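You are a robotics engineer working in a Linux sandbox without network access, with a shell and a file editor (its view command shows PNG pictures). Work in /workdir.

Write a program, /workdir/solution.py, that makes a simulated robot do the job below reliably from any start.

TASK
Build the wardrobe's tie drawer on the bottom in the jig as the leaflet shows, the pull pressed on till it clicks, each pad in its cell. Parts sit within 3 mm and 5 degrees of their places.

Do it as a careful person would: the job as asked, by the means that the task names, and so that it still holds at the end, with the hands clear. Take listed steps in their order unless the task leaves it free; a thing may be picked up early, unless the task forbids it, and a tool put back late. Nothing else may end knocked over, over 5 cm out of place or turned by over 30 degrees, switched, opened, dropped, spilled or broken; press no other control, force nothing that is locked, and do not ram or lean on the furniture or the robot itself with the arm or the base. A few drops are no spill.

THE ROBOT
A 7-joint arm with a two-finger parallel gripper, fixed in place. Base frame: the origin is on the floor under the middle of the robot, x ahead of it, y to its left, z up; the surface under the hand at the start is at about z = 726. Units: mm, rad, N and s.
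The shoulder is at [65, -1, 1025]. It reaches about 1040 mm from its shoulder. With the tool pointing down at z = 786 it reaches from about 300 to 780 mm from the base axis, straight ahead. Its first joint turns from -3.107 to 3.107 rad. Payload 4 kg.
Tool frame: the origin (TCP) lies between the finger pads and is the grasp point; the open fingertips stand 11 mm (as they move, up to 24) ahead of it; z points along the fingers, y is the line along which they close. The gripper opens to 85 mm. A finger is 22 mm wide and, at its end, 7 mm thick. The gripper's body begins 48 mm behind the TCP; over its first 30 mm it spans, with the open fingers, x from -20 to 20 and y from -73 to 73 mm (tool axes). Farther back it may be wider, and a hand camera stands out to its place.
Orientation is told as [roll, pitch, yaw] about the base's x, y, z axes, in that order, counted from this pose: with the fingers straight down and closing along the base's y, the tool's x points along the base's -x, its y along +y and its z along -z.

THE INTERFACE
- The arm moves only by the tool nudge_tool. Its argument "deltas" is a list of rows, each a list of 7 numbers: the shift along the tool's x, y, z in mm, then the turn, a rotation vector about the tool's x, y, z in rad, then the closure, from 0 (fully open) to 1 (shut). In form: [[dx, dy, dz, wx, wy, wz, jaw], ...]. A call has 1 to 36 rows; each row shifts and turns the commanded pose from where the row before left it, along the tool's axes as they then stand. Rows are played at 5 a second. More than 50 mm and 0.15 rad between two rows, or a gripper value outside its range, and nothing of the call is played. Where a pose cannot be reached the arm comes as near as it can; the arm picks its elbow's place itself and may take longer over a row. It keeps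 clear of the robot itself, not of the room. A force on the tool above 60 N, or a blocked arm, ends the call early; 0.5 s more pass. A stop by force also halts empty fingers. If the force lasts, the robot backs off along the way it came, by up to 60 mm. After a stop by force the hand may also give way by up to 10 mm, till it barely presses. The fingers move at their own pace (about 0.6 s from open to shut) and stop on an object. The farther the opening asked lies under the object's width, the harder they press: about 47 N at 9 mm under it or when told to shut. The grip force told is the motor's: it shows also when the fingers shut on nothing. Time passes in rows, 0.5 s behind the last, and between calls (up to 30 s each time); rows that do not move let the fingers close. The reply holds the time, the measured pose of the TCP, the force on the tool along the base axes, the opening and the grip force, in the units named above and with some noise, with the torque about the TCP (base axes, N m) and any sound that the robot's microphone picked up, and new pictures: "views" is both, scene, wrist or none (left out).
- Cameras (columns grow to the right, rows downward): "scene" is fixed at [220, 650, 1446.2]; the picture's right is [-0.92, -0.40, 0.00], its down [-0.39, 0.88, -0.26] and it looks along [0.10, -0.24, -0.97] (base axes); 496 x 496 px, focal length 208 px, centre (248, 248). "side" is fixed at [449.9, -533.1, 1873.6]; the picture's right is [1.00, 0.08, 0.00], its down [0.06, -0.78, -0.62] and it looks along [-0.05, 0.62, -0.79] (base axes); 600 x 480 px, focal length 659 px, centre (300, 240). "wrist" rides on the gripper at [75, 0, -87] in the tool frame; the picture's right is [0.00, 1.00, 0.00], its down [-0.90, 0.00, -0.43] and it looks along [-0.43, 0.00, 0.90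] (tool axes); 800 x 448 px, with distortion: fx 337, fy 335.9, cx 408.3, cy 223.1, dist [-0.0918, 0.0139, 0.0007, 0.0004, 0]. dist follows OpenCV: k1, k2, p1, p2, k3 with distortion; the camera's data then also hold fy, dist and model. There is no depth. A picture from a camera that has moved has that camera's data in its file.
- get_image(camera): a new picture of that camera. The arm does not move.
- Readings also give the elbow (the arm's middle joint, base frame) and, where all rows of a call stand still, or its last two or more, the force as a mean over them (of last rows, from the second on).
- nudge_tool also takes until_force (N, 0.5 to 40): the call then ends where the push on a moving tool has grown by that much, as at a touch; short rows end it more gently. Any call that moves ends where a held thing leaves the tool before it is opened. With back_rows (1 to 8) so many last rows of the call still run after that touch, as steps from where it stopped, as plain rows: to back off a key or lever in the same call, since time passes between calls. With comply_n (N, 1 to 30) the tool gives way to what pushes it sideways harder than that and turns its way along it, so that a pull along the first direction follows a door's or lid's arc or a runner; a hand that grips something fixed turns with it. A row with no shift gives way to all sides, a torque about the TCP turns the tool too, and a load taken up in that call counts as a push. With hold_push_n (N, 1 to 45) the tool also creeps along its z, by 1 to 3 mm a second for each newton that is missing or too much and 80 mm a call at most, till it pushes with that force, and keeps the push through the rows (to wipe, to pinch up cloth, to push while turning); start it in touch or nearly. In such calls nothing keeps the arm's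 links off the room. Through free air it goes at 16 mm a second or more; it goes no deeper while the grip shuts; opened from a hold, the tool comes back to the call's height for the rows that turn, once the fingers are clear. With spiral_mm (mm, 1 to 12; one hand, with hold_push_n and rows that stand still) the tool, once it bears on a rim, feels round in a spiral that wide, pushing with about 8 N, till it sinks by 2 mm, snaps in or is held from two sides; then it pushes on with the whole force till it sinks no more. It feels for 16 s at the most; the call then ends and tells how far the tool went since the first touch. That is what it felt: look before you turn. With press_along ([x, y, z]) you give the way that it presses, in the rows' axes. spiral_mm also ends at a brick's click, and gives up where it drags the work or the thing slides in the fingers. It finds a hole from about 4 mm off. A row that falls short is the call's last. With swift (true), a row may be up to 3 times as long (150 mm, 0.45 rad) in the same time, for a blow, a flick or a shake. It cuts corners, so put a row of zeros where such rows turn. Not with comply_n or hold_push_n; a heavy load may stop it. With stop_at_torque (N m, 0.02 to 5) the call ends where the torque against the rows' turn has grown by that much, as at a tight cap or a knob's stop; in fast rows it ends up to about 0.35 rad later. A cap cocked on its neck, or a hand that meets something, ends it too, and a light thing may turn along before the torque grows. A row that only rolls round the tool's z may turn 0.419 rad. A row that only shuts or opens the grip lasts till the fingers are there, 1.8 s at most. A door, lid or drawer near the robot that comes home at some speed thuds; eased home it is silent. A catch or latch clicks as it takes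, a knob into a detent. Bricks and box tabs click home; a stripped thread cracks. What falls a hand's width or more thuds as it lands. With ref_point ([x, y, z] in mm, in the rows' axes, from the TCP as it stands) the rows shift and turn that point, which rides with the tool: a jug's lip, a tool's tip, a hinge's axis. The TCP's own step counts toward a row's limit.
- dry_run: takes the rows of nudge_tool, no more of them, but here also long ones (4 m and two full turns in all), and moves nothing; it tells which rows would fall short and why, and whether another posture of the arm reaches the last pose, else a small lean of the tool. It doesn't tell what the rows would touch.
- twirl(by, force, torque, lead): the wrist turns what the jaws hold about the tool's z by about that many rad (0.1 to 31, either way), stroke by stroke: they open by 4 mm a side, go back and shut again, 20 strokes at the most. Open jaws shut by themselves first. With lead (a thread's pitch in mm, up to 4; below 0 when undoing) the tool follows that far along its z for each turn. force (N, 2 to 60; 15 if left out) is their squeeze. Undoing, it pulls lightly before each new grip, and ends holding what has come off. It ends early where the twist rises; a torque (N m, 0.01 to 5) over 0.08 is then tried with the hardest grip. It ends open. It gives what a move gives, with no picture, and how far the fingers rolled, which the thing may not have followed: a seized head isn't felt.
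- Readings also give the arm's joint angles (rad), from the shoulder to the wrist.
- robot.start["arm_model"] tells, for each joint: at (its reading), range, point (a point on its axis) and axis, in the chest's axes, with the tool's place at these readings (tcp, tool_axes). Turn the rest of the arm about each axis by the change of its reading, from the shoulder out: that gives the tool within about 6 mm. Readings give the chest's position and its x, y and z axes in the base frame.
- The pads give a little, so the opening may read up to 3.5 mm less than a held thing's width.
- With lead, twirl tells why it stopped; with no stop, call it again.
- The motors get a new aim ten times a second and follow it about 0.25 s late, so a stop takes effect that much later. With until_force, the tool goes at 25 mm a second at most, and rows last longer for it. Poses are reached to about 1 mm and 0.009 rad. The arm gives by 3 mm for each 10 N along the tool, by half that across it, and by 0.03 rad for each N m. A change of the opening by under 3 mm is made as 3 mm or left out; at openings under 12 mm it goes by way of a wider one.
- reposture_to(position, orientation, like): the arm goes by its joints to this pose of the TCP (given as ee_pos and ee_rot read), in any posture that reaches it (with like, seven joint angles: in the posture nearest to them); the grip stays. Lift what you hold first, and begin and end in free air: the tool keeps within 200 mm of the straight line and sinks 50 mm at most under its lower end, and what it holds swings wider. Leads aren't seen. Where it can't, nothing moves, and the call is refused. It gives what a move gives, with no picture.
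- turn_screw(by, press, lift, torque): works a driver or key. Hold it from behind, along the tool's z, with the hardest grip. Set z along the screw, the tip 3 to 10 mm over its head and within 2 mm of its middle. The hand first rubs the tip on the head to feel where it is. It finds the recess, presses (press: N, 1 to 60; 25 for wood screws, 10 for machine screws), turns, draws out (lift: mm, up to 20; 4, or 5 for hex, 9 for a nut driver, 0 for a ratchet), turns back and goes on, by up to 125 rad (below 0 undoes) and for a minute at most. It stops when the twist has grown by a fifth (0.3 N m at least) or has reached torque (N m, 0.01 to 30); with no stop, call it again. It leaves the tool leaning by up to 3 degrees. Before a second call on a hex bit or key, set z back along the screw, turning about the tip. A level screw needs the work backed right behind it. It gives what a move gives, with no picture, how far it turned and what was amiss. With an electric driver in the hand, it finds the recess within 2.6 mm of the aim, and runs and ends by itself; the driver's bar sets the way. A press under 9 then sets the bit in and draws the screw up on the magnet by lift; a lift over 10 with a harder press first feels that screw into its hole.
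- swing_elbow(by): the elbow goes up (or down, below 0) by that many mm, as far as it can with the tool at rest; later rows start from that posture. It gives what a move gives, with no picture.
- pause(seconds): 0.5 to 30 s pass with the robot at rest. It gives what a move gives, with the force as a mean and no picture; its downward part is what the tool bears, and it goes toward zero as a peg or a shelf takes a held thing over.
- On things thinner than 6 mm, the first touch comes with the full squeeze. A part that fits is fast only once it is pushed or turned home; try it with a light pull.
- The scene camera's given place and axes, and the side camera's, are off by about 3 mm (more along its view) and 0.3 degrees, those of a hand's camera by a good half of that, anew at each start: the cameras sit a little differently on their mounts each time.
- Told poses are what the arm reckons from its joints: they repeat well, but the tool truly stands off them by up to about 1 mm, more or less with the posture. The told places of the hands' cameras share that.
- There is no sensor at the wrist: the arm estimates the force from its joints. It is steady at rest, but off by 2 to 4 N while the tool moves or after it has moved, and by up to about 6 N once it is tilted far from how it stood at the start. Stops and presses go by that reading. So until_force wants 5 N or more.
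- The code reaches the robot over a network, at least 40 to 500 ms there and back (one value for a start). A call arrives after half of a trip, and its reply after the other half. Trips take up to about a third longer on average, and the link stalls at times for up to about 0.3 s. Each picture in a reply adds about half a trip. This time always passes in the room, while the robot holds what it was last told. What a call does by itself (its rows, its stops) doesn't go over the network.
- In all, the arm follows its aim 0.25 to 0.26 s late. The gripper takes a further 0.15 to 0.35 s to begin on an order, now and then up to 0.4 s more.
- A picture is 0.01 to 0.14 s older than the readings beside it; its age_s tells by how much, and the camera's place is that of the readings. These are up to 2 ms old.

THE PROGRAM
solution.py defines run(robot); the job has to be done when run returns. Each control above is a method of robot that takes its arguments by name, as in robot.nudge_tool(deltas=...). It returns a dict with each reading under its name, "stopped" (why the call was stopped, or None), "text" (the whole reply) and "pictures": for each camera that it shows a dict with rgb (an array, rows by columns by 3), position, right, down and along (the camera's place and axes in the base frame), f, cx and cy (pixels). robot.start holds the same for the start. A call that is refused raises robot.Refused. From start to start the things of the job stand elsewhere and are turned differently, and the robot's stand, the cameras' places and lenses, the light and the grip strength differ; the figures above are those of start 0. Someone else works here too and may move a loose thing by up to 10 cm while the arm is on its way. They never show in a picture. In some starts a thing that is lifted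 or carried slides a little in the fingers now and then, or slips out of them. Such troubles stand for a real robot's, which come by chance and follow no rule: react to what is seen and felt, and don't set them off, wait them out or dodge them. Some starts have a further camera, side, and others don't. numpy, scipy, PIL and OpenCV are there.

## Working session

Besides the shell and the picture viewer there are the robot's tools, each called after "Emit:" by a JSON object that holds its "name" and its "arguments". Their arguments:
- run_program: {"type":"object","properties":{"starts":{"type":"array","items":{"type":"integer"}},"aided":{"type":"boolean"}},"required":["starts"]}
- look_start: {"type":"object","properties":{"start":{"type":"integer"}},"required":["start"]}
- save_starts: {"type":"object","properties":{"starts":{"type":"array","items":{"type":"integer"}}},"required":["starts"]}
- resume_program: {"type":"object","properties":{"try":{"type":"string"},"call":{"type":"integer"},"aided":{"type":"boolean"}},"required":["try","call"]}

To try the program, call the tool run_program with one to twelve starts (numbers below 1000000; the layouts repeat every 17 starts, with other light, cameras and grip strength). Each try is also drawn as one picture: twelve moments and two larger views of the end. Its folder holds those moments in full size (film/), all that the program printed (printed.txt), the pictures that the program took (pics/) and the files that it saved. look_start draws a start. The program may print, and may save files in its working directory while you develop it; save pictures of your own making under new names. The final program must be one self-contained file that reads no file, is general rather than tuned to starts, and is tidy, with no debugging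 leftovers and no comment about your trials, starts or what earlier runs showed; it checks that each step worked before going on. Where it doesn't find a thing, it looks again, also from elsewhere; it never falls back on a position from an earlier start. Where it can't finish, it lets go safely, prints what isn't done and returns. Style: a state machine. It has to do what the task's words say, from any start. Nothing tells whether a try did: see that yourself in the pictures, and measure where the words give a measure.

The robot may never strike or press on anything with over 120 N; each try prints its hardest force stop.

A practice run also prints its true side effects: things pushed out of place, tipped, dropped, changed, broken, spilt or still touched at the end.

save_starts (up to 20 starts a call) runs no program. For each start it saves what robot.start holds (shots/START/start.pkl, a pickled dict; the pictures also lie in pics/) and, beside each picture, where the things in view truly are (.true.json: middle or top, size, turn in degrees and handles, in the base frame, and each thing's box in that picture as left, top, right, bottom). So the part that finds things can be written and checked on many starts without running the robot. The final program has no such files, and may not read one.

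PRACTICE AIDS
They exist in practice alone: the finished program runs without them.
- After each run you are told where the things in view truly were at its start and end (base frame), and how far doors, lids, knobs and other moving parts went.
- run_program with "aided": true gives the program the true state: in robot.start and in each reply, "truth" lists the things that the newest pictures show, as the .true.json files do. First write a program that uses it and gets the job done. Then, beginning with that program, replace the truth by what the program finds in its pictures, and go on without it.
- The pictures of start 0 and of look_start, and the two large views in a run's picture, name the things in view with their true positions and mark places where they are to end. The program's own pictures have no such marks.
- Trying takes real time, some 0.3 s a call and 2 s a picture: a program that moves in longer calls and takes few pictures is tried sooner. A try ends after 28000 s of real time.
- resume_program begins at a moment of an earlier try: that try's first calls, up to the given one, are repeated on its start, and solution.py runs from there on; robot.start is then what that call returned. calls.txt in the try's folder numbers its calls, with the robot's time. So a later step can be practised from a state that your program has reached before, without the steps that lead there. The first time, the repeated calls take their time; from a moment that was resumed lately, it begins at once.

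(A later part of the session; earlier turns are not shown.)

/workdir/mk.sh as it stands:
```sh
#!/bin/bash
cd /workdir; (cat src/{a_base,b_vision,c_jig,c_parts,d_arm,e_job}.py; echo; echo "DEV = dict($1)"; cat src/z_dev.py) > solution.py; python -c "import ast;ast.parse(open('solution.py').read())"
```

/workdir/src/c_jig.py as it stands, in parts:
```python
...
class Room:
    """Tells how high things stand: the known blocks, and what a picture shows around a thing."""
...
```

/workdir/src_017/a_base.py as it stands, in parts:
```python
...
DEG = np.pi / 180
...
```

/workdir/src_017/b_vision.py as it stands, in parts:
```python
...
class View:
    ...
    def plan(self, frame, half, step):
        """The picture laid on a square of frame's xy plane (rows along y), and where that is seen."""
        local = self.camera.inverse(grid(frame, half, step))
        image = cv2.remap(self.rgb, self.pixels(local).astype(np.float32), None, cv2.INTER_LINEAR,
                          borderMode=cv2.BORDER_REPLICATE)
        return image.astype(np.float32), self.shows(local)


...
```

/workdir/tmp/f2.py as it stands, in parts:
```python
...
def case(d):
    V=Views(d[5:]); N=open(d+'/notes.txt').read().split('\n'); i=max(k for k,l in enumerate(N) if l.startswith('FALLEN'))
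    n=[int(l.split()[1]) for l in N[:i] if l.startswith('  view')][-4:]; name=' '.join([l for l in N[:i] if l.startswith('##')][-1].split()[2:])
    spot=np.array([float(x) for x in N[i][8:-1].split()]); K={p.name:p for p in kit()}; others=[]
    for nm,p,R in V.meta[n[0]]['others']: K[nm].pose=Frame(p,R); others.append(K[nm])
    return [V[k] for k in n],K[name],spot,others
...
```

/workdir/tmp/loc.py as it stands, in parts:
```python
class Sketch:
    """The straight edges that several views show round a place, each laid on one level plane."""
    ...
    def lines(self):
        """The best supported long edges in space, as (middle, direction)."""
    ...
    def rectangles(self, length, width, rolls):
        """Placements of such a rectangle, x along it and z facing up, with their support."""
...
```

```bash
cd /workdir && sed -n 290,540p src/e_job.py; cat tmp/loc.py tmp/f2.py
```

```text
        return self.grasp

    def draw_nearer(self):
        """Draws a low part that lies too far off for a good grip towards the robot."""
        part, yaw = self.part, self.arm.easy_yaw(self.part.pose.p)
        if isinstance(part, Panel):
            raise Trouble("it cannot be reached")
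        self.troubles += 1
        self.drag(part.pose.p, 25 * heading(yaw), yaw)
        return self.search

    def grasp(self):
        arm, part = self.arm, self.part
        tool = part.pose @ self.grip
        arm.go(raised(tool, part.depth + 8), stride=20)
        if not arm.lower(tool.p[2], 10) and arm.tool.p[2] > tool.p[2] + 3:
            raise Trouble("the fingers met something")
        self.close_on(part.size[1], picture=not isinstance(part, Pad))
        rest = arm.tool @ self.grip.inverse
        rest = Frame.level(*rest.p[:2], part.pose.p[2], rest.yaw)
        rest = rest @ Frame(rest.inverse(part.pose.p) * np.abs(rest.R.T @ arm.tool.R[:, 0]).round() * [1, 1, 0])
        self.held = arm.tool.inverse @ rest
        if not isinstance(part, Pad):
            self.study_grip(arm.view(), rest)
        NOTE('held', fmt(self.grip @ self.held))
        arm.go(raised(arm.aim, 24), stride=8)
        return self.lay_pad if isinstance(part, Pad) else self.check_grip

    # ------------------------------------------------------------ states: building

    def check_grip(self):
        """Holds the part over the felt, against which it shows well, and measures how it sits."""
        arm, part = self.arm, self.part
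        home = self.landing(self.held)[1]
        if home is None:
            raise Trouble("it cannot be put home from this grip")
        self.target = self.fitted(home)
        tool = self.passing(home @ self.grip, self.held)
        tool.p[:2] += 25 * heading(yaw_and_lean(tool.R)[0])[:2] - home.p[:2] / 4
        self.carry(tool, picture=True)
        view = arm.view()
        self.watch(view)
        fit, shares = part.fit(view, view.tool @ self.held, (0.1, 0.5, 0, 0, 0, 0.3), (3, 2))
        NOTE('checked', fmt((view.tool @ self.held).inverse @ fit), shares.round(2), fmt(self.grip @ self.held))
        if shares[1] > 0.5:
            self.held = view.tool.inverse @ fit
        arm.go(self.passing(self.target @ self.held.inverse, self.held))
        return self.enter

    def enter(self):
        """Feels the part into its joints. Where it catches it is wiggled, or else lifted for another go."""
        arm, part = self.arm, self.part
        tool = self.offset(self.target, *PECK(self)) @ self.held.inverse
        over = raised(tool, part.entry[0] + 6)
        arm.clicked = False
        arm.go(raised(over, min(18, arm.aim.p[2] - over.p[2])), stride=15)
        if not arm.lower(over.p[2], 9):
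            return self.try_again("it meets the work too early")
        arm.settle(over, self.held(part.foot))
        NOTE('lined', fmt(self.target.inverse @ arm.tool @ self.held @ Frame(part.foot)))
        free, wiggles = arm.give, [1.6, 2.4, 2.0]
        for _ in range(20):
            if arm.aim.p[2] < tool.p[2] + part.entry[1] + 1:
                break
            arm.move(raised(arm.aim, -2))
            while arm.caught(free):
                NOTE('CAUGHT', round(arm.aim.p[2] - tool.p[2], 1), (arm.give - free).round(2))
                if not wiggles:
                    return self.try_again("it does not enter its joints")
                arm.wiggle(wiggles.pop(0), 1.2 if abs(arm.give[0] - free[0]) < 2.5 else 0)
        if not self.holding():
            raise Trouble("it slipped out of the fingers")
        return self.press_pull if isinstance(part, Pull) else self.seat

    def seat(self):
        """Pushes the panel down until a firm push takes it no further."""
        arm, part = self.arm, self.part
        home = (self.target @ self.held.inverse).p[2]
        arm.lower(home, 15, stride=5)
        for _ in range(6):
            if arm.press(28) < 1 or arm.tool.p[2] < home - 2:
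                break
        proud = arm.tool.p[2] - home
        NOTE('SEATED', fmt(self.target.inverse @ arm.tool @ self.held))
        if proud > min(part.entry[0] / 2, 10):
            return self.try_again("it does not go home")
        self.let_go(part.gap)
        return self.push_home if abs(proud) > 1.3 else self.inspect

    def push_home(self):
        """Presses on the panel's top near both ends with the fingertips, and feels how high it stands."""
        arm, part = self.arm, self.part
        for force in (30, 45):
            proud = []
            for point in self.target([(-0.72 * part.joint, 0, 0), (0.72 * part.joint, 0, 0)]):
                easy = arm.easy_yaw(point)
                self.touch_top(point, easy + wrap(self.target.yaw + np.pi / 2 - easy, np.pi))
                arm.press(force)
                proud.append(arm.tool.p[2] - fingertip(0) - point[2])
                arm.go(raised(arm.aim, 20), stride=15)
            NOTE('PROUD', np.round(proud, 2))
            self.felt = np.abs(proud).max() < 1.6
            if self.felt:
                return self.inspect
        part.pose = raised(self.target, np.mean(proud))
        raise Trouble("it does not sit at its height")

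    def press_pull(self):
        """Presses the pull till it clicks: in the grip, then harder with the fingertips on its top."""
        arm, part = self.arm, self.part
        arm.lower((self.target @ self.held.inverse).p[2], 8, stride=3)
        arm.press(24)
        NOTE('SEATED', fmt(self.target.inverse @ arm.tool @ self.held), arm.clicked)
        self.let_go(part.gap)
        if not arm.clicked:
            self.touch_top(self.target((0, part.CHANNEL, 0)), yaw_and_lean(arm.aim.R)[0])
            for force in (30, 42, 52, 58):
                if not arm.clicked:
                    arm.press(force)
            part.pose = at_height(self.target, arm.tool.p[2] - fingertip(0))
            arm.go(raised(arm.aim, 30), stride=15)
        if not arm.clicked:
            raise Trouble("it does not click")
        self.felt = True
        return self.inspect

    def lay_pad(self):
        """Lowers the pad into its cell as far as the fingers clear the walls, and lets it go."""
        arm, part = self.arm, self.part
        _, self.target, fall = self.landing(self.held)
        if self.target is None:
            raise Trouble("it cannot be put home from this grip")
        tool = self.target @ self.held.inverse
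        self.carry(raised(tool, 72))
        arm.settle(raised(tool, 72), self.held(part.middle))
        arm.lower(tool.p[2] + fall, 7, stride=5)
        NOTE('fall', round(fall, 1), fmt(self.target.inverse @ arm.tool @ self.held))
        if arm.tool.p[2] > tool.p[2] + fall + 3 or not self.holding():
            self.suspects = [self.target.p]
            raise Trouble("it does not enter its cell")
        self.let_go(part.size[1] + 5)
        return self.inspect

    def inspect(self):
        """Looks whether the part sits in its place, and notes how."""
        part = self.part
        view = self.look_at(part.home.p, 185) if isinstance(part, Pad) else self.overview()
        part.home = min(part.alike(part.home), key=lambda home: abs(wrap(home.yaw - self.target.yaw)))
        for wall in self.built[:4] * (len(self.built) < 6):
            wall.pose = wall.in_place(view) or wall.home
        part.pose = part.in_place(view) or (part.home if self.felt else None)
        if part.pose is None and isinstance(part, Panel):
            return self.push_home
        if part.pose is None:
            self.suspects = [part.home.p]
            raise Trouble("it is not seen in its place")
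        NOTE('SITS', (part.pose.p - part.home.p).round(2), round(wrap(part.pose.yaw - part.home.yaw) / DEG, 1))
        if isinstance(part, Pad) and np.linalg.norm((part.pose.p - part.home.p)[:2]) > NUDGE and self.nudges < 3:
            return self.nudge_pad
        self.built.append(self.todo.pop(0))
        return self.next_part

    def nudge_pad(self):
        """Draws the pad to the middle of its cell with the fingertips on its top."""
        arm, part = self.arm, self.part
        self.nudges += 1
        shift = (part.home.p - part.pose.p) * [1, 1, 0]
        easy = arm.easy_yaw(part.pose.p)
        self.drag(part.pose.p - 6 * unit(shift), 1.1 * shift, easy + wrap(-easy, np.pi))
        return self.inspect

    # ------------------------------------------------------------ states: setting things right

    def recover(self):
        """Decides how to go on after a trouble."""
        arm, part = self.arm, self.part
        arm.move(rest=1)
        if self.held is not None and self.holding():
            if self.troubles < PATIENCE + 2:
                return self.put_back
        elif self.held is not None:
            NOTE('DROP', fmt(arm.tool @ self.held))
            self.suspects = [(arm.tool @ self.held).p]
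        self.let_go(max(arm.gap, arm.opening + 6))
        return self.find_fallen if self.suspects else self.approach if part.pose else self.search

    def put_back(self):
        """Stands the held part where it came from, to grip it afresh."""
        arm, part = self.arm, self.part
        arm.go(self.passing(arm.aim, self.held), stride=6)
        stores = [part.store, part.store @ Frame(R=spin(np.pi))]
        part.pose = min(stores, key=lambda store: arm.strain(store @ self.held.inverse))
        tool = part.pose @ self.held.inverse
        arm.go(*self.route(raised(tool, 40)))
        for radius in (2, 3.5, 0):
            arm.lower(tool.p[2] - 8, 8, stride=5)
            arm.press(12)
            if not radius or arm.tool.p[2] < tool.p[2] + 4 or not isinstance(part, Panel):
                break
            arm.wiggle(radius, 2)
        self.let_go(part.gap)
        return self.find_fallen if self.suspects else self.approach

    def salvage(self):
        """Takes a fallen part as it lies."""
        arm, part, ways = self.arm, self.part, []
        for tool, width, depth in part.takes():
            above = tool.moved([0, 0, -60, 0, 0, 0])
            if arm.reaches(tool, above, raised(tool, 90)):
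                crowding = max(self.room.overlap(pose, width + 16, 1).max() for pose in (tool, above))
                ways.append((3 * max(0, crowding) + arm.strain(tool) / 4 - min(depth, 18), tool, above, width))
        if not ways:
            raise Trouble("it cannot be reached")
        cost, tool, above, width = min(ways, key=lambda way: way[0])
        NOTE('SALVAGE', round(cost, 1), width, fmt(part.pose), fmt(tool))
        self.suspects = [part.pose.p]
        arm.go(*self.route(above), gap=width + 16)
        if not arm.move(tool, stride=6, until_force=7):
            arm.move(arm.aim.moved([0, 0, -3, 0, 0, 0]))
        self.close_on(width)
        self.held = Frame(arm.tool.inverse(tool.p) * [1, 0, 1]) @ tool.inverse @ part.pose
        arm.go(self.passing(arm.aim, self.held), stride=12)
        return self.set_down

    def set_down(self):
        """Lets the part go on the floor of the empty rack, turned so that it comes to lie the right way up."""
        arm, part = self.arm, self.part
        spot = np.array([*RACKS[0].top.p[:2], RACK_FLOOR])
        tools = [tool_frame(spot, yaw, heading(yaw + np.pi / 2) * lean)
                 for yaw, lean in product(np.arange(4) * np.pi / 2, np.radians((0, 25, -25, 45, -40, 55)))]
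        tools = [raised(tool, RACK_FLOOR - (tool @ self.held)(part.corners)[:, 2].min()) for tool in tools]
        tool = min((tool for tool in tools if arm.reaches(tool, raised(tool, 90))), key=lambda tool: arm.strain(tool) / 10
                   + max(0, np.arccos(abs((tool @ self.held).R[2, 2])) - 35 * DEG) / DEG)
        arm.go(*self.route(raised(tool, 25)))
        arm.lower(tool.p[2] - 8, 7, stride=5)
        self.suspects, part.pose = [spot], None
        self.let_go(self.width + 20)
        self.troubles += 1
        return self.find_fallen

    def finish(self):
        self.overview()
        return None


def run(robot):
    Job(robot).run()
class Sketch:
    """The straight edges that several views show round a place, each laid on one level plane."""
    HALF, STEP, LEVEL, BINS = 240.0, 0.8, 20.0, 12

    def __init__(self, views, around, room):
        self.centre, self.room = np.array([*around[:2], self.LEVEL]), room
        self.eyes, self.strokes, self.nearness = [view.camera.p for view in views], [], []
        for view in views:
            image, seen = view.plan(Frame(self.centre), self.HALF, self.STEP)
            layers = 16 * np.sqrt(image.mean(-1)), 80 + 500 * warmth(cv2.blur(image, (3, 3)))
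            ends = np.vstack([cv2.createLineSegmentDetector().detect(np.uint8(np.clip(layer, 0, 255)))[0] for layer in layers])
            ends = ends.reshape(-1, 2, 2)
            bins, nearness = self.bin(ends[:, 1] - ends[:, 0]), []
            for k in range(self.BINS):
                blank = cv2.polylines(np.ones(seen.shape, np.uint8), np.int32(ends[(bins - k + 1) % self.BINS < 3].round()), False, 0)
                nearness.append(np.where(seen, np.clip(1.3 - cv2.distanceTransform(blank, cv2.DIST_L2, 3) / 3, 0, 1), 0.4))
            self.nearness.append(np.float32(nearness))
            ends = ends[np.linalg.norm(ends[:, 1] - ends[:, 0], axis=1) > 30 / self.STEP]
            self.strokes.append(self.centre + np.pad(ends * self.STEP - self.HALF, ((0, 0), (0, 0), (0, 1))))

    def bin(self, directions):
        return np.round(np.arctan2(directions[..., 1], directions[..., 0]) * self.BINS / np.pi).astype(int) % self.BINS

    def support(self, points, directions):
        """How well the views agree on an edge through each point that is not one of a known thing."""
        total = 0.0
        for eye, nearness in zip(self.eyes, self.nearness):
            sight = (points - eye) / (points[..., 2:] - eye[2])
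            cells = np.round((eye + sight * (self.LEVEL - eye[2]) - self.centre + self.HALF) / self.STEP)
            cells = np.clip(cells, 0, nearness.shape[1] - 1).astype(int)
            total += nearness[self.bin(directions - sight * directions[..., 2:]), cells[..., 1], cells[..., 0]]
        free = points[..., 2] > self.room.heights(points.reshape(-1, 3), 2.5).reshape(points.shape[:-1]) + 2.5
        return (total / len(self.eyes)) ** 2 * free

    def lines(self):
        """The best supported long edges in space, as (middle, direction)."""
        ends = []
        for (eye, strokes), (other, crossing) in permutations(zip(self.eyes, self.strokes), 2):
            normals, rays = unit(np.cross(*np.moveaxis(crossing - other, 1, 0))), strokes - eye
            shares = (normals @ (other - eye))[:, None, None] / (np.einsum("nc,sec->nse", normals, rays) + 1e-9)
            met = eye + shares[..., None] * rays
            ends += list(met[np.all((met[..., 2] > BENCH) & (met[..., 2] < 110), -1)])
        ends = np.array(ends)
        middles, directions = ends.mean(1), unit(ends[:, 1] - ends[:, 0])
        points = middles[:, None] + np.linspace(-70, 70, 15)[:, None] * directions[:, None]
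        score = self.support(points, directions[:, None]).mean(1) * (np.abs(directions[:, 2]) < 0.65)
        lines = []
        while score.max() > 0.25 and len(lines) < 50:
            k = np.argmax(score)
            lines.append((middles[k], directions[k])); NOTE('line',score[k].round(2),middles[k].round(1),directions[k].round(2))
            score[np.linalg.norm(np.cross(ends - middles[k], directions[k]), axis=-1).max(1) < 2.5] = 0
        return lines

    def rectangles(self, length, width, rolls):
        """Placements of such a rectangle, x along it and z facing up, with their support."""
        found, marks = [], np.arange(-length, length, 3.0)[:, None]
        count = round(length / 3)
        for (middle, along), roll, side in product(self.lines, rolls, (-1, 1)):
            across = rotation(along * roll) @ unit(np.cross(UP, along))
            axis = middle + side * width / 2 * across + marks * along
            flanks = np.min([np.convolve(self.support(axis + s * width / 2 * across, along), np.ones(count) / count, "valid") for s in (-1, 1)], 0)
            ends = maximum_filter1d(np.mean([self.support(axis + s * width * across, across) for s in (-0.3, 0, 0.3)], 0), 2)
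            score = flanks + (ends[:len(flanks)] + ends[-len(flanks):]) / 4
            k = np.argmax(score)
            found.append((score[k], Frame(axis[k] + along * length / 2, np.array([along, across, np.cross(along, across)]).T)))
        return found
exec(open('dv.py').read().split("if __name__")[0])
from itertools import permutations
from scipy.ndimage import maximum_filter1d
import time
exec(open('tmp/loc.py').read())
def case(d):
    V=Views(d[5:]); N=open(d+'/notes.txt').read().split('\n'); i=max(k for k,l in enumerate(N) if l.startswith('FALLEN'))
    n=[int(l.split()[1]) for l in N[:i] if l.startswith('  view')][-4:]; name=' '.join([l for l in N[:i] if l.startswith('##')][-1].split()[2:])
    spot=np.array([float(x) for x in N[i][8:-1].split()]); K={p.name:p for p in kit()}; others=[]
    for nm,p,R in V.meta[n[0]]['others']: K[nm].pose=Frame(p,R); others.append(K[nm])
    return [V[k] for k in n],K[name],spot,others
if __name__=='__main__':
  for d in sorted(glob.glob('runs/020*')):
    vs,part,spot,others=case(d); t=time.time(); VERB[0]=d[-2:] in sys.argv
    S=Sketch(vs,spot,Room([o.block for o in others])); S.lines=S.lines(); t1=time.time()
    L=part.size[0]+13*(part.dowels>0)
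    F=S.rectangles(L,part.size[2],np.arange(-56,57,4)*DEG); G=S.rectangles(L,part.size[1],np.arange(-30,31,30)*DEG)
    print(d[-2:],part.name,len(S.lines),round(t1-t,1),round(time.time()-t1,1))
    for H in F,G:
        for s,p in sorted(H,key=lambda x:-x[0])[:2]: print('    ',round(float(s),2),p.p.round(),round(p.yaw/DEG),round(p.tilt/DEG))
```

```bash
cd /workdir && for d in runs/01[2-9]* runs/020*; do n=$(grep -c '^## grasp' $d/notes.txt 2>/dev/null); f=$(grep -c FORCED $d/notes.txt 2>/dev/null); echo "$(basename $d) grasps=$n forced=$f $(grep -E '^(DROP|SLID|TROUBLE)' $d/notes.txt | cut -c1-70 | head -4 | tr '\n' ';')"; done | grep -E 'DROP|SLID|TROUBLE' | cut -c1-260; for r in 012 013 014 015 016 017 020; do echo $r $(cat runs/$r*/notes.txt | grep -c '^## grasp'); done; cat sc.py; cat mock.py | head -60
```

```text
012_start17 grasps=6 forced=0 TROUBLE it does not go home;TROUBLE it does not go home;TROUBLE the hand did not reach its place;TROUBLE the hand did not reach its place;
012_start19 grasps=13 forced=0 TROUBLE it does not enter its joints;TROUBLE it has tilted in the fingers;TROUBLE the fingers did not get it;TROUBLE the hand did not reach its place;
012_start20 grasps=17 forced=0 TROUBLE it does not enter its joints;TROUBLE it does not enter its joints;TROUBLE it does not go home;TROUBLE it does not go home;
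012_start21 grasps=13 forced=0 TROUBLE the hand was stopped on its way (stopped in row 3: the held th;TROUBLE it does not go home;TROUBLE it does not go home;TROUBLE it slipped out of the fingers;
012_start22 grasps=11 forced=0 TROUBLE it does not click;TROUBLE the hand was stopped on its way (stopped in row 2: the arm was;TROUBLE the hand was stopped on its way (stopped in row 5: the arm was;TROUBLE it is nowhere to be seen;
012_start23 grasps=2 forced=0 TROUBLE the hand was stopped on its way (stopped in row 4: the held th;TROUBLE it is nowhere to be seen;TROUBLE it is nowhere to be seen;
012_start24 grasps=16 forced=0 TROUBLE the hand was stopped on its way (stopped in row 3: the held th;TROUBLE it does not go home;TROUBLE it does not go home;TROUBLE the hand was stopped on its way (stopped in row 3: the held th;
012_start26 grasps=13 forced=0 TROUBLE it does not go home;TROUBLE it does not enter its joints;TROUBLE the hand did not reach its place;TROUBLE the hand was stopped on its way (stopped in row 2: the arm was;
012_start29 grasps=14 forced=0 TROUBLE it does not go home;TROUBLE it does not go home;TROUBLE the hand was stopped on its way (stopped in row 8: the held th;TROUBLE it does not enter its joints;
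012_start31 grasps=12 forced=0 TROUBLE it does not enter its joints;TROUBLE it does not enter its joints;TROUBLE the hand was stopped on its way (stopped in row 2: the arm was;TROUBLE the hand was stopped on its way (stopped in row 4: the arm was;
012_start32 grasps=4 forced=0 TROUBLE it does not go home;TROUBLE it is nowhere to be seen;TROUBLE it is nowhere to be seen;
012_start33 grasps=14 forced=0 TROUBLE it does not go home;TROUBLE it does not go home;TROUBLE it does not go home;TROUBLE it does not enter its joints;
013_start34 grasps=16 forced=0 TROUBLE it does not enter its cell;DROP False;
013_start35 grasps=4 forced=0 TROUBLE the hand did not reach its place;DROP False;TROUBLE it is nowhere to be seen;DROP False;
013_start37 grasps=14 forced=0 TROUBLE it is nowhere to be seen;DROP False;TROUBLE it is nowhere to be seen;DROP False;
013_start38 grasps=18 forced=0 TROUBLE the hand was stopped on its way (stopped in row 3: the held th;DROP (-353.24 -0.53 78.92 | 0.00 0.00 -89.98);SLID (0.88 -0.12 0.30 | -0.00 2.90 0.33);SLID (-0.24 0.07 -4.24 | -0.00 -0.19 -0.10);
013_start40 grasps=16 forced=0 TROUBLE it does not enter its cell;DROP False;
013_start41 grasps=16 forced=0 TROUBLE the fingers met something;DROP False;
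013_start43 grasps=18 forced=0 TROUBLE it does not enter its cell;DROP False;TROUBLE the hand was stopped on its way (stopped in row 8: the held th;DROP (79.04 130.35 104.45 | 0.10 -0.08 -26.62);
015_start41 grasps=14 forced=0 TROUBLE it has slid too far in the fingers;TROUBLE it has slid too far in the fingers;TROUBLE it has slid too far in the fingers;TROUBLE it has slid too far in the fingers;
016_start41 grasps=8 forced=1 TROUBLE the hand was stopped on its way (forced: the held thing left t;DROP (-87.64 -62.12 117.35 | -0.00 0.11 0.16);TROUBLE the hand met something on its way;TROUBLE it does not enter its cell;
017_start46 grasps=16 forced=0 SLID (0.00 -0.00 -16.20 | 0.00 0.00 0.00);TROUBLE it has slid too far in the fingers;
017_start48 grasps=15 forced=0 SLID (-0.00 0.00 -9.16 | 0.00 0.00 0.00);SLID (-0.49 -0.06 -0.93 | -0.00 -1.30 0.05);
017_start50 grasps=10 forced=0 TROUBLE the fingers did not get it;TROUBLE it cannot be reached;TROUBLE it cannot be reached;TROUBLE it cannot be reached;
017_start51 grasps=15 forced=0 SLID (-0.67 -0.07 -4.68 | -0.00 -0.41 0.05);
017_start55 grasps=17 forced=0 TROUBLE the hand was stopped on its way (stopped in row 3: the force o;DROP (254.04 -0.27 51.86 | 0.09 0.09 89.70);TROUBLE the hand was stopped on its way (stopped in row 14: the held t;DROP (227.68 89.12 113.56 | -1.08 3.58 63.2
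020_start56 grasps=9 forced=1 TROUBLE the hand was stopped on its way (forced: the held thing left t;DROP (200.00 -11.09 120.66 | 0.05 -0.23 89.82);
020_start57 grasps=6 forced=1 TROUBLE the hand was stopped on its way (forced: the held thing left t;DROP (-23.41 22.32 120.31 | 0.11 -0.00 -0.12);
020_start58 grasps=4 forced=1 TROUBLE the hand was stopped on its way (forced: the held thing left t;DROP (-189.66 30.00 133.28 | 0.00 0.32 -127.47);
020_start59 grasps=3 forced=0 TROUBLE the hand was stopped on its way (stopped in row 3: the held th;DROP (-354.67 0.20 77.52 | 0.09 -0.09 -89.97);
020_start60 grasps=7 forced=1 TROUBLE the hand was stopped on its way (forced: the held thing left t;DROP (-44.85 -26.35 121.70 | -0.22 -0.23 90.08);
020_start61 grasps=4 forced=1 TROUBLE the hand was stopped on its way (forced: the held thing left t;DROP (-281.65 5.20 132.85 | 0.09 -0.10 -97.78);
020_start62 grasps=5 forced=1 TROUBLE the hand was stopped on its way (forced: the held thing left t;DROP (138.28 -7.38 120.85 | -0.00 -0.00 120.21);
020_start63 grasps=6 forced=1 TROUBLE the hand was stopped on its way (forced: the held thing left t;DROP (59.01 19.89 120.04 | 0.16 -0.02 164.94);
020_start64 grasps=2 forced=1 TROUBLE the hand was stopped on its way (forced: the held thing left t;DROP (46.55 -21.71 140.33 | 0.18 0.00 90.21);
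020_start65 grasps=1 forced=1 TROUBLE the hand was stopped on its way (forced: the held thing left t;DROP (-205.46 1.41 140.66 | -0.09 -0.09 -90.28);
020_start66 grasps=6 forced=1 SLID (0.58 -0.06 -14.33 | -0.00 -1.21 -0.03);TROUBLE it has slid too far in the fingers;SLID (0.27 -0.09 -7.03 | 0.00 -0.31 0.16);SLID (0.00 -0.00 -4.26 | 0.00 0.00 0.00);
020_start67 grasps=7 forced=1 SLID (0.21 0.01 1.12 | 0.00 1.95 -0.13);TROUBLE the hand was stopped on its way (forced: the held thing left t;DROP (125.83 -9.34 120.70 | -0.09 -0.09 90.07);
012 135
013 102
014 0
015 14
016 8
017 148
020 60
# score the last aided view of each try against the places
exec(open('dv.py').read().split("if __name__")[0])
def score(truth,verbose=False):
    b=[t for t in truth if t['name']=='drawer bottom'][0]
    return b
if __name__=='__main__':
  for d in sorted(glob.glob(f'runs/{sys.argv[1]}_*'),key=lambda d:int(d.split('start')[1])):
    if not glob.glob(d+'/views.pkl'): continue
    m=pickle.load(open(d+'/views.pkl','rb'))[-1]; W=Frame(*m['work']); T=m['truth']
    if not T: continue
    b=[t for t in T if t['name']=='drawer bottom'][0]; 
    B=Frame.level(*b['centre'][:2],b['foot_top_z'][1],W.yaw+wrap(b['yaw']*DEG-W.yaw,np.pi/2)); out=d.split('start')[1]+' jig(%.1f %.1f %.1f)'%(*(W.inverse@B).p[:2],(W.inverse@B).yaw/DEG)
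    for p in kit():
        key=p.name.split()[-1]; key={'divider':' '.join(p.name.split()[-2:])}.get(key,key)
        C=[t for t in T if key in t['name']]
        if not C: out+=f' {p.name}:?'; continue
        P=[B.inverse@Frame.level(*t['centre'][:2],t['foot_top_z'][1],t['yaw']*DEG) for t in C]
        q=min(P,key=lambda q:np.linalg.norm(q.p-p.home.p)); e=q.p-p.home.p; a=wrap(q.yaw-p.home.yaw,np.pi/2 if isinstance(p,Pad) or key=='side' else 2*np.pi/p.turns)/DEG
        if np.linalg.norm(e[:2])>1.8 or abs(e[2])>1.2 or abs(a)>2 or (isinstance(p,Pad) and len(sys.argv)>2): out+=' | '+''.join(w[0] for w in p.name.split()[:-1])+p.name.split()[-1][:2]+':%.1f %.1f %.1f %.1f°'%(*e,a)
    print(out)
import pickle,sys,json,glob,time
src=open('solution.py').read(); exec(src)
np.set_printoptions(suppress=True)
def mock(s):
    st=pickle.load(open(f'shots/{s}/start.pkl','rb')); K=Linkage(st)
    T=[]
    for f in glob.glob(f'shots/{s}/pics/*.true.json'):
        for t in json.load(open(f))['things']:
            if not any(t['centre']==u['centre'] for u in T): T.append(t)
    b=[t for t in T if t['name']=='long divider']; J=Frame.level(*np.mean([t['centre'][:2] for t in b],0),741,(b[0]['yaw']-90)*DEG).moved([-210,0,0,0,0,0])
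    loose=[(t['name'],J.inverse@Frame.level(*t['centre'][:2],t['foot_top_z'][1],t['yaw']*DEG)) for t in T]
    class R:
        start=st; Refused=KeyError; t=0; short=0; n=0
        pose=Frame(st['ee_pos'],Rotation.from_euler('xyz',st['ee_rot']).as_matrix()@FINGERS_DOWN); op=85
        def rep(r,force=0):
            d=dict(st); d.update(ee_pos=r.pose.p,ee_rot=Rotation.from_matrix(r.pose.R@FINGERS_DOWN).as_euler('xyz'),opening=r.op,grasp_force=force,text='',heard='snap',clock=r.t); return d
        def nudge_tool(r,deltas,views,**k):
            bad=0
            for d in deltas:
                assert np.linalg.norm(d[:3])<50 and np.linalg.norm(d[3:6])<.15
                r.pose=r.pose.moved(np.array(d[:6]))
                if any(d[:6]) and r.t>3 and K.posture(r.pose) is None: bad+=1
            if bad: print('   short',bad,job.todo and job.part.name,[n for n in NOTES if n.startswith('##')][-1].split()[1],(J.inverse@r.pose).p.round())
            r.t+=len(deltas)*.2+.8; r.op=85*(1-deltas[-1][6]); f=0; r.n+=views!='none'
            if job.todo and r.op<job.part.size[1]: r.op=job.part.size[1]; f=30
            return r.rep(f)
        def reposture_to(r,position,orientation,like):
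            r.pose=Frame(position,Rotation.from_euler('xyz',orientation).as_matrix()@FINGERS_DOWN); r.t+=5; return r.rep()
    g=globals(); g['find_jig']=lambda v:J; g['calibrate']=lambda V,e:(Frame(),e,1)
    def mine(p): return [(i,f) for i,(n,f) in enumerate(loose) if n.split()[-1] in p.name and np.isfinite(ground(f.p))]
    def search(p,v): return [f for i,f in mine(p) if v.shows(v.camera.inverse(f.p))]
    def measure(p,v,q):
        for i,f in mine(p):
            if np.linalg.norm(f.p[:2]-q.p[:2])<8:
                if v.camera.p[2]<190: loose.pop(i)
                return q
    for C in (Panel,Pull,Pad): C.search=search; C.measure=measure; C.follow=lambda p,v,q:q; C.in_place=lambda p,v:p.home; C.fit=lambda p,v,q,*a:(q,np.ones(2))
    Arm.press=lambda a,f:0
    Room0=g.setdefault('Room0',Room); g['leaflet_height']=lambda y:BENCH+0*y; g['Room']=lambda b,v=None,t=None:Room0(b)
    r=R(); job=Job(r); JOB[:]=[job]; job.run(); print(s,'time',round(r.t),'pics',r.n)
for s in map(int,sys.argv[1:]): mock(s)grep: runs/013_start36/notes.txt: No such file or directory
grep: runs/013_start39/notes.txt: No such file or directory
grep: runs/013_start42/notes.txt: No such file or directory
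grep: runs/013_start44/notes.txt: No such file or directory
grep: runs/013_start45/notes.txt: No such file or directory
cat: 'runs/014*/notes.txt': No such file or directory
```

```bash
cd /workdir && for d in runs/012_start{21,23,24,29} runs/013_start{38,43} runs/017_start55 runs/020_start59; do echo == $d; grep -n -E 'held th|force o' $d/notes.txt | grep -v TROUBLE | while IFS=: read n rest; do head -$n $d/notes.txt | grep '^##' | tail -1; sed -n "$((n-1)),$((n))p" $d/notes.txt | cut -c1-200; done; done
```

```text
== runs/012_start21
## grasp back
held (-0.15 0.02 -0.41 | 0.00 -0.00 0.14)
  t=155.5 [-304.9    1.    69. ] yaw -90.2 [0.  0.2] off [-0.1  0.6  0.9] F [-2. -1. -3.] M [ 0.17 -0.41  0.03] op 0.0 37.4  stopped in row 3: the held thing left the tool; the commanded pose is now t
## seat back
## seat back
  t=206.3 [ 1.  96.9 77.6] yaw 180.0 [0.1 0.9] off [ 1.2  0.4 25.4] F [-1. -1. -1.] M [ 0.05 -0.43  0.21] op 11.9 50.5 {'until_force': 15} stopped in row 7: the force on the tool changed by as much as
## seat near long divider
## seat near long divider
  t=249.4 [  0.3 -29.4  60.7] yaw 0.3 [-0.1 -0.5] off [-0.2  0.4 22.8] F [-1. -3.  1.] M [ 0.4  -0.78  0.11] op 6.1 49.0 {'until_force': 15} stopped in row 8: the force on the tool changed by as much 
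## seat left short divider
## seat left short divider
  t=366.5 [-58.7  14.5  54.2] yaw -89.7 [ 0.8 -0.1] off [-0.3  0.5 16.9] F [-3. -1.  0.] M [ 0.07 -0.57 -0.09] op 6.1 49.4 {'until_force': 15} stopped in row 8: the force on the tool changed by as muc
## recover right short divider
  t=491.2 [315.3  13.3  54.2] yaw -89.6 [-0.5 -0.1] off [-0.1 -0.4 -0.4] F [-2. -1. -1.] M [ 0.19 -0.53  0.01] op 6.1 49.2  
  t=493.3 [315.3  13.9  35.7] yaw -89.6 [-0.5 -0. ] off [-0.1  0.2  8.1] F [-2. -1.  1.] M [ 0.34 -0.47  0.2 ] op 6.1 49.1 {'until_force': 8} stopped in row 7: the force on the tool changed by as much
## press_pull pull
  view 118
  t=561.3 [  -4.9 -105.7   81.9] yaw 0.1 [ 0.2 -0.3] off [-0.1  0.2  7.9] F [-3. -0. -1.] M [ 0.34 -0.61  0.21] op 33.9 50.6 {'until_force': 8} stopped in row 5: the force on the tool changed by as mu
## press_pull pull
  t=566.4 [  -4.7 -106.1   79.9] yaw 0.2 [ 0.2 -0.3] off [ 0.1 -0.2  0.2] F [-2. -1. -1.] M [ 0.26 -0.4   0.08] op 34.5 50.5  
  t=568.6 [  -4.5 -103.4   59.7] yaw 0.3 [ 0.3 -0.3] off [ 0.3  2.4 -0.2] F [-2. -1.  0.] M [ 0.44 -0.45  0.3 ] op 22.9 50.8  stopped in row 7: the held thing left the tool; the commanded pose is now 
== runs/012_start23
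## check_grip left side
mates [[0.0, 0.0, 0.0], [0.0, 0.0, 0.0]]
  t=38.3 [-204.8   18.   134.9] yaw -90.2 [-0.  -0.1] off [-114.8   25.     2.3] F [ 1.  1. -2.] M [-0.17  0.28  0.02] op 0.0 36.6  stopped in row 4: the held thing left the tool; the commanded pose i
== runs/012_start24
## grasp front
held (0.16 -0.06 0.18 | 0.00 -0.17 0.00)
  t=116.8 [-354.9    0.5   80.2] yaw -90.0 [ 0.2 -0.1] off [ 0.2  0.2 -0.1] F [ 1. -2. -2.] M [ 0.09  0.18 -0.02] op 0.0 32.4  stopped in row 3: the held thing left the tool; the commanded pose is now
## grasp left short divider
held (-0.45 -0.03 2.01 | -0.00 0.17 0.02)
  t=392.9 [255.8  18.2  54.5] yaw -90.0 [0.2 0.1] off [ 0.4  0.6 -1.7] F [ 1. -1. -1.] M [-0.04  0.25 -0.01] op 0.0 33.3  stopped in row 3: the held thing left the tool; the commanded pose is now the 
## press_pull pull
  view 113
  t=599.0 [   5.1 -103.4   82.1] yaw 178.6 [-0.1 -0.1] off [-0.6  0.4  9. ] F [ 2. -1. -1.] M [-0.04  0.35  0.09] op 34.0 41.3 {'until_force': 8} stopped in row 4: the force on the tool changed by as 
== runs/012_start29
## seat near long divider
## seat near long divider
  t=233.3 [ -1.4 -30.9  61.6] yaw 0.0 [-0.1  0.9] off [-0.7  1.  21.5] F [ 0. -1.  0.] M [ 0.38  0.21 -0.09] op 6.1 36.9 {'until_force': 15} stopped in row 7: the force on the tool changed by as much 
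## recover near long divider
  t=243.1 [194.8  -7.5  49.9] yaw -89.9 [-7.6 -0.2] off [-0.1  0.2 -0.4] F [-0.  0. -1.] M [ 0.2 -0.   0.1] op 6.1 36.6  
  t=245.1 [194.9  -6.9  31.7] yaw -90.2 [-8.  -0.1] off [0.  0.7 8.4] F [-0.  1. -1.] M [-0.23  0.    0.01] op 6.1 37.1 {'until_force': 8} stopped in row 7: the force on the tool changed by as much as
## seat far long divider
## seat far long divider
  t=318.9 [-0.7 32.9 61.2] yaw 0.1 [0.3 0.8] off [-0.4  1.6 21.9] F [-1.  0. -0.] M [ 0.02 -0.17 -0.1 ] op 6.1 36.7 {'until_force': 15} stopped in row 7: the force on the tool changed by as much as wa
## recover far long divider
  t=328.9 [223.4  -7.   50.4] yaw -90.1 [-7.5  0. ] off [-1.5  0.6 -0. ] F [-0.  2. -0.] M [-0.06  0.04  0.03] op 6.1 36.9  
  t=330.9 [224.3  -6.   31. ] yaw -90.0 [-7.8 -0.3] off [-0.6  1.6  7.6] F [2. 0. 0.] M [ 0.09 -0.05  0.02] op 6.1 36.6 {'until_force': 8} stopped in row 7: the force on the tool changed by as much as
## check_grip left short divider
mates [[1.03, -1.82, -0.01], [-0.41, -2.46, 0.01]]
  t=393.9 [ 91.4   0.2 113.1] yaw -90.1 [-0.  -0.4] off [135.3  12.2   0.6] F [ 0. -1. -1.] M [ 0.24  0.27 -0.04] op 0.0 29.9  stopped in row 8: the held thing left the tool; the commanded pose is now
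## recover left short divider
  t=480.4 [314.1  12.9  51.4] yaw -90.3 [-2.5  0. ] off [-0.8 -0.8 -0.6] F [-2.  2. -2.] M [-0.2  -0.2   0.04] op 6.1 36.7  
  t=482.6 [314.5  13.8  31. ] yaw -90.1 [-2.7  0. ] off [-0.4  0.1  6. ] F [ 0.  2. -1.] M [-0.27  0.12  0.18] op 6.1 36.5 {'until_force': 8} stopped in row 7: the force on the tool changed by as much
## recover left short divider
  t=539.2 [313.1  10.8  59.8] yaw -90.1 [-4.2  0. ] off [-1.3 -0.4 -0.3] F [-2. -0.  0.] M [ 0.06 -0.39  0.05] op 6.1 36.6  
  t=540.9 [313.8  11.2  50.5] yaw -90.4 [-4.6 -0.1] off [-0.6 -0.  17.4] F [ 2.  0. -0.] M [-0.06  0.17 -0.29] op 6.1 36.8 {'until_force': 8} stopped in row 5: the force on the tool changed by as much
## recover left short divider
  t=595.6 [314.5  11.9  53.5] yaw -90.2 [-1.6 -0.1] off [-0.8  0.4 -0.5] F [ 0.  0. -1.] M [ 0.02  0.02 -0.21] op 6.1 36.1  
  t=597.8 [314.6  11.6  31.8] yaw -90.1 [-2.2  0. ] off [-0.7  0.1  4.8] F [-0. -1.  0.] M [ 0.08 -0.18 -0.04] op 6.1 36.2 {'until_force': 8} stopped in row 7: the force on the tool changed by as much
## recover left short divider
  t=681.5 [314.    8.4  54.4] yaw -90.3 [ 0.1 -0.1] off [-0.4 -0.9 -0.2] F [-1.  0. -2.] M [ 0.04 -0.09 -0.05] op 6.1 36.4  
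  t=683.7 [315.    9.5  32.2] yaw -90.3 [-0.1  0. ] off [0.6 0.3 4.6] F [-0. -0. -2.] M [ 0.06 -0.05 -0.05] op 6.1 36.4 {'until_force': 8} stopped in row 7: the force on the tool changed by as much as
## recover left short divider
  t=730.3 [314.5  10.3  52.5] yaw -90.4 [-1.7  0.1] off [ 0.1 -0.  -1.4] F [ 0.  0. -4.] M [ 0.09 -0.08  0.23] op 6.1 36.5  
  t=732.1 [315.   10.   36.6] yaw -90.4 [-1.9  0.1] off [ 0.6 -0.2  9.7] F [-1. -2. -2.] M [ 0.23 -0.34  0.02] op 6.1 35.8 {'until_force': 8} stopped in row 6: the force on the tool changed by as much
== runs/013_start38
## grasp front
held (0.24 0.42 -1.19 | 0.00 0.00 -0.18)
  t=129.4 [-353.7   -0.3   82.5] yaw -89.8 [0.1 0. ] off [ 0.5 -0.9  1.1] F [ 1. -1. -0.] M [0.19 0.25 0.01] op 0.0 40.1  stopped in row 3: the held thing left the tool; the commanded pose is now the 
## press_pull pull
  t=552.9 [  0.3 -98.1  97.5] yaw -179.2 [-0.2  0.1] off [ 0.3 -1.2  1. ] F [ 1. -1.  0.] M [0.13 0.07 0.1 ] op 0.0 37.0  
  t=555.0 [ -0.3 -98.   84.3] yaw -179.2 [-0.2  0.1] off [-0.4 -1.1  4.8] F [ 2. -1.  3.] M [0.24 0.16 0.1 ] op 0.0 39.9 {'until_force': 6} stopped in row 6: the force on the tool changed by as much a
## lay_pad left watch cushion
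## lay_pad left watch cushion
  t=598.0 [-87.8 -61.5 117.7] yaw -90.5 [-0.1 -0.1] off [-0.   0.9  0.7] F [ 3. -1.  0.] M [ 0.13  0.52 -0.02] op 42.0 0.0  stopped in row 18: the held thing left the tool; the commanded pose is now t
## lay_pad middle watch cushion
fall 15.452802530326135
  t=658.0 [-29.1 -61.1  93.7] yaw -90.0 [-0.3 -0.1] off [ 0.2  0.3 35.9] F [ 1. -1.  2.] M [ 0.03  0.22 -0.06] op 48.0 24.6 {'until_force': 7} stopped in row 7: the force on the tool changed by as muc
## recover middle watch cushion
  t=664.0 [ 283.  -142.7   42.6] yaw -110.4 [-0.3 -0.2] off [ 0.1  0.5 -0.2] F [ 0. -1.  0.] M [ 0.03  0.31 -0.04] op 48.0 24.8  
  t=666.2 [ 282.9 -142.6   24.8] yaw -110.4 [-0.4 -0.2] off [0.  0.6 9. ] F [ 0. -2.  1.] M [ 0.22  0.23 -0.09] op 48.0 25.1 {'until_force': 8} stopped in row 7: the force on the tool changed by as mu
## lay_pad middle watch cushion
fall 15.442273829825243
  t=686.8 [-29.5 -61.5  89.6] yaw -90.1 [-0.1  0.2] off [-0.3 -0.5 31.9] F [ 1. -1.  1.] M [0.11 0.25 0.03] op 48.0 24.9 {'until_force': 7} stopped in row 8: the force on the tool changed by as much a
## recover middle watch cushion
  t=692.8 [ 283.3 -141.8   42.1] yaw -110.5 [ 0.1 -0. ] off [ 0.1  0.8 -0.3] F [ 1. -1.  1.] M [0.14 0.24 0.11] op 48.0 25.1  
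  t=695.3 [ 283.3 -141.    20.4] yaw -110.5 [-0.  0.] off [0.  1.5 5. ] F [ 1. -1.  1.] M [0.23 0.36 0.08] op 48.0 24.2 {'until_force': 8} stopped in row 7: the force on the tool changed by as much as
## lay_pad middle watch cushion
fall 15.34722465531016
  t=715.7 [-29.5 -60.1  89.2] yaw -90.1 [-0.1  0. ] off [-0.2  0.3 31.5] F [ 1. -0.  2.] M [0.01 0.32 0.09] op 48.0 25.1 {'until_force': 7} stopped in row 7: the force on the tool changed by as much a
## recover middle watch cushion
  t=721.7 [ 284.6 -138.    42.3] yaw -110.5 [ 0.1 -0.3] off [0.4 1.8 0.2] F [ 0. -2.  1.] M [ 0.28  0.1  -0.1 ] op 48.0 24.7  
  t=724.1 [ 284.3 -137.9   20.4] yaw -110.5 [ 0.  -0.3] off [0.1 1.9 5.3] F [ 0. -0.  2.] M [-0.09  0.11  0.04] op 48.0 24.8 {'until_force': 8} stopped in row 7: the force on the tool changed by as mu
## lay_pad middle watch cushion
fall 15.744319127171991
  t=745.5 [-29.  -60.4  88.5] yaw -90.1 [ 0.1 -0.2] off [ 0.3  0.3 30.7] F [2. 0. 3.] M [-0.04  0.63  0.01] op 48.0 24.5 {'until_force': 7} stopped in row 7: the force on the tool changed by as much a
## recover middle watch cushion
  t=752.2 [ 284.8 -137.8   40.3] yaw -110.4 [ 0.1 -0.5] off [ 0.7  0.7 -1.2] F [ 0. -0.  3.] M [0.06 0.15 0.03] op 48.0 24.3  
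  t=754.6 [ 284.4 -137.8   19.5] yaw -110.4 [ 0.1 -0.3] off [0.3 0.7 5. ] F [ 1. -0.  3.] M [0.02 0.5  0.03] op 48.0 24.2 {'until_force': 8} stopped in row 7: the force on the tool changed by as much 
## lay_pad middle watch cushion
fall 15.144558789377495
  t=774.5 [-29.7 -60.   94.7] yaw -90.0 [ 0.1 -0.1] off [-0.5  1.  37. ] F [ 1. -1.  2.] M [ 0.25  0.19 -0.02] op 48.0 25.0 {'until_force': 7} stopped in row 6: the force on the tool changed by as muc
## recover middle watch cushion
  t=777.2 [-29.3 -60.4 116.9] yaw -90.1 [ 0.2 -0.1] off [-0.1  0.6  0.3] F [ 1.  0. -2.] M [-0.    0.2  -0.21] op 48.0 25.4  
  t=779.1 [116.6 -96.4 118.6] yaw -99.4 [0.4 0.6] off [-168.2   41.7   76.8] F [-0. -1.  1.] M [ 0.18  0.04 -0.06] op 42.0 0.1  stopped in row 5: the held thing left the tool; the commanded pose is no
== runs/013_start43
## lay_pad near ring pad
fall 19.296609610354135
  t=534.2 [89.3  0.  57.7] yaw -0.3 [-0.3 -0.1] off [ 0.6  0.  -0.1] F [-1. -0.  2.] M [ 0.28 -0.18  0.09] op 48.0 34.5 {'until_force': 7} stopped in row 11: the force on the tool changed by as much a
## recover near ring pad
  t=542.8 [459.5 144.5  39.8] yaw -116.5 [-0.1  0.2] off [ 0.4 -0.6  0.2] F [ 2. -1.  0.] M [0.27 0.07 0.1 ] op 48.0 34.6  
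  t=545.0 [459.6 144.5  17.6] yaw -116.5 [-0.1  0.2] off [ 0.5 -0.6  5. ] F [-1. -0.  4.] M [ 0.13 -0.25  0.15] op 48.0 34.6 {'until_force': 8} stopped in row 7: the force on the tool changed by as mu
## lay_pad far ring pad
## lay_pad far ring pad
  t=600.5 [ 79.7 130.  112.8] yaw -26.6 [ 0.1 -0.2] off [-8.8 68.   0.4] F [0. 0. 1.] M [ 0.16 -0.02  0.19] op 42.5 0.1  stopped in row 8: the held thing left the tool; the commanded pose is now the m
## lay_pad far ring pad
fall 33.36814461094464
  t=8638.5 [87.6 63.4 69.6] yaw -89.7 [ 0.3 -0.1] off [-0.2  0.5 -0.3] F [ 2. -0.  2.] M [0.05 0.08 0.04] op 48.0 34.3 {'until_force': 7} stopped in row 9: the force on the tool changed by as much as 
## recover far ring pad
  t=8644.6 [ 76.  157.1  37.7] yaw -112.1 [0.3 0.2] off [-1.7  0.9 -0.1] F [4. 1. 2.] M [-0.14  0.52  0.05] op 48.0 34.4  
  t=8646.9 [ 76.7 157.2  15.9] yaw -112.1 [0.3 0.2] off [-1.   1.   5.1] F [4. 0. 4.] M [-0.15  0.43  0.08] op 48.0 34.3 {'until_force': 8} stopped in row 7: the force on the tool changed by as much a
== runs/017_start55
## grasp left short divider
held (0.65 -0.06 -0.74 | -0.00 0.11 0.09)
  t=356.8 [254.1  12.1  54.6] yaw -90.4 [0.1 0.1] off [-0.8 -0.3 -0.6] F [-1. -2.  2.] M [ 0.3  -0.06 -0.03] op 0.0 35.5  stopped in row 3: the force on the tool passed its limit at  stops so far:1, t
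## push_home right short divider
  t=530.0 [ 58.3 -66.8  75.9] yaw 180.0 [0.1 0.1] off [-0.6 -0.1  0.2] F [-2. -3.  1.] M [ 0.33 -0.33 -0.  ] op 0.0 35.6   stops so far:1, the hardest at 60 N
  t=532.4 [ 57.6 -66.3  60.6] yaw 180.0 [0.1 0.1] off [-1.3  0.4  5.9] F [-1. -3.  1.] M [ 0.43  0.01 -0.13] op 0.0 35.4 {'until_force': 6} stopped in row 6: the force on the tool changed by as much a
## push_home right short divider
  t=539.9 [58.1 66.9 75.6] yaw 180.0 [0.1 0.1] off [-0.5 -0.3 -0.1] F [-1. -2.  3.] M [ 0.29 -0.23 -0.01] op 0.0 35.4   stops so far:1, the hardest at 60 N
  t=542.2 [58.  66.7 60.7] yaw 180.0 [0.1 0.1] off [-0.6 -0.4  6. ] F [-0. -2.  3.] M [ 0.28 -0.12 -0.09] op 0.0 35.3 {'until_force': 6} stopped in row 6: the force on the tool changed by as much a st
## press_pull pull
  t=609.6 [ -1.6 -96.   99.2] yaw 179.9 [-0.2  0. ] off [-1.6  0.  -0.5] F [ 0. -2.  1.] M [ 0.5  -0.04 -0.15] op 0.0 30.9   stops so far:1, the hardest at 60 N
  t=611.7 [ -1.4 -95.6  86.2] yaw 179.9 [-0.2  0. ] off [-1.4  0.4  7.5] F [-2. -2.  2.] M [ 0.45 -0.21 -0.07] op 0.0 33.8 {'until_force': 6} stopped in row 6: the force on the tool changed by as much
## lay_pad near ring pad
## lay_pad near ring pad
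  t=799.5 [227.   87.2 118.9] yaw -116.9 [ 8.1 -3.2] off [141.4  87.2  11.7] F [ 1. -3.  1.] M [ 0.48  0.24 -0.07] op 23.6 2.6  stopped in row 14: the held thing left the tool; the command stops so fa
== runs/020_start59
## grasp front
held (-0.08 0.42 -1.35 | -0.00 -0.00 -0.12)
  t=113.9 [-355.2    0.1   81.6] yaw -89.9 [ 0.  -0.1] off [-0.9 -0.2  1. ] F [-1.  1.  0.] M [-0.09 -0.01  0.04] op 0.0 39.3  stopped in row 3: the held thing left the tool; the commande stopped in r
## recover front
## recover front
  t=114.5 [-355.1    0.1   81.4] yaw -89.9 [ 0.  -0.1] off [ 0.1  0.  -0.2] F [-1.  1.  0.] M [-0.1  -0.02  0.04] op 0.0 39.3  stopped in row 1: the held thing left the tool; the commande stopped in r
```

```bash
cd /workdir && cat dv.py | head -30; cat > tmp/f3.py <<'EOF'
exec(open('tmp/f2.py').read().split("if __name__=='__main__':\n  for d")[0])
rows=[]
for d in sorted(glob.glob('runs/020*')):
    vs,part,spot,others=case(d)
    S=Sketch(vs,spot,Room([o.block for o in others])); S.lines=S.lines()
    L=part.size[0]+13*(part.dowels>0)
    s,p=max(S.rectangles(L,part.size[2],np.arange(-56,57,4)*DEG),key=lambda x:x[0])
    ims=[v.plan(p,150,0.6)[0][250-70:250+70] for v in vs[:3]]
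    im=np.ascontiguousarray(np.hstack(ims).clip(0,255).astype(np.uint8))
    cv2.putText(im,'%s %s %.2f'%(d[-2:],part.name,s),(2,12),0,.45,(255,255,0),1); rows.append(im)
cv2.imwrite('tmp/o.png',np.vstack(rows)[...,::-1])
EOF
./mk.sh "" && python tmp/f3.py
```

```text
import pickle,sys,glob
for f in 'a_base b_vision c_jig c_parts d_arm'.split(): exec(open(f'src/{f}.py').read())
np.set_printoptions(suppress=True,linewidth=170)
def fmt(f): return '(%.2f %.2f %.2f | %.2f %.2f %.2f)' % (*f.p, *(Rotation.from_matrix(f.R).as_rotvec() / DEG))
VERB=[0]
def NOTE(*a):
    if VERB[0]: print('     ',*a)
import json
class Views:
    def __init__(s,run):
        s.dir=glob.glob(f'runs/{run}*' if '_' not in run else f'runs/{run}')[0]; s.meta=pickle.load(open(s.dir+'/views.pkl','rb'))
        s.files={}
        for f in sorted(glob.glob(s.dir+'/pics/*_wrist.json')):
            j=json.load(open(f)); s.files[tuple(j['position']),tuple(j['down']),j.get('age_s')]=f[:-4]+'png'
    def __len__(s): return len(s.meta)
    def __getitem__(s,i):
        d=s.meta[i]; p=dict(d['pic']); p['rgb']=cv2.imread(s.files[tuple(p['position']),tuple(p['down']),p.get('age_s')])[:,:,::-1]
        v=View(p,Frame(*d['tool']),Frame(*d['eye']),d['opening']); v.truth=d['truth']; v.work=Frame(*d['work']); v.clock=d['clock']; return v
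views=Views
def old9(s):
    J,c,log=pickle.load(open(f'runs/009_start{s}/log.pkl','rb')); jig=Frame([*c[:2],741],J)
    T={t:Frame(r['ee_pos'],Rotation.from_euler('xyz',r['ee_rot']).as_matrix()@FINGERS_DOWN) for t,r,p in log}
    p=log[0][2]; u,_,vt=np.linalg.svd(np.array([p[k] for k in ('right','down','along')]).T); eye=Frame(CAMERA_IN_TOOL,T[log[0][0]].R.T@u@vt)
    mk=lambda: {t:View(p,jig.inverse@T[t],eye,r['opening']) for t,r,p in log}
    V=mk(); j,eye,_=calibrate([V[k] for k in ('c0','c1','c2','c3')],eye); jig=jig@j
    truth={(x['name'],tuple(x['centre'])):(x['name'],jig.inverse(x['centre']),x['yaw']-jig.yaw/DEG) for t,r,p in log for x in r['truth']}
    return mk(),jig,eye,list(truth.values())
def draw(v,pts=(),crop=None,sc=1,label=''):
    im=v.rgb[:,:,::-1].astype(np.uint8).copy(); x0,y0,x1,y1=crop or (0,0,800,448)
    im=cv2.resize(im[y0:y1,x0:x1],None,fx=sc,fy=sc,interpolation=cv2.INTER_CUBIC if sc>=1 else cv2.INTER_AREA)
```

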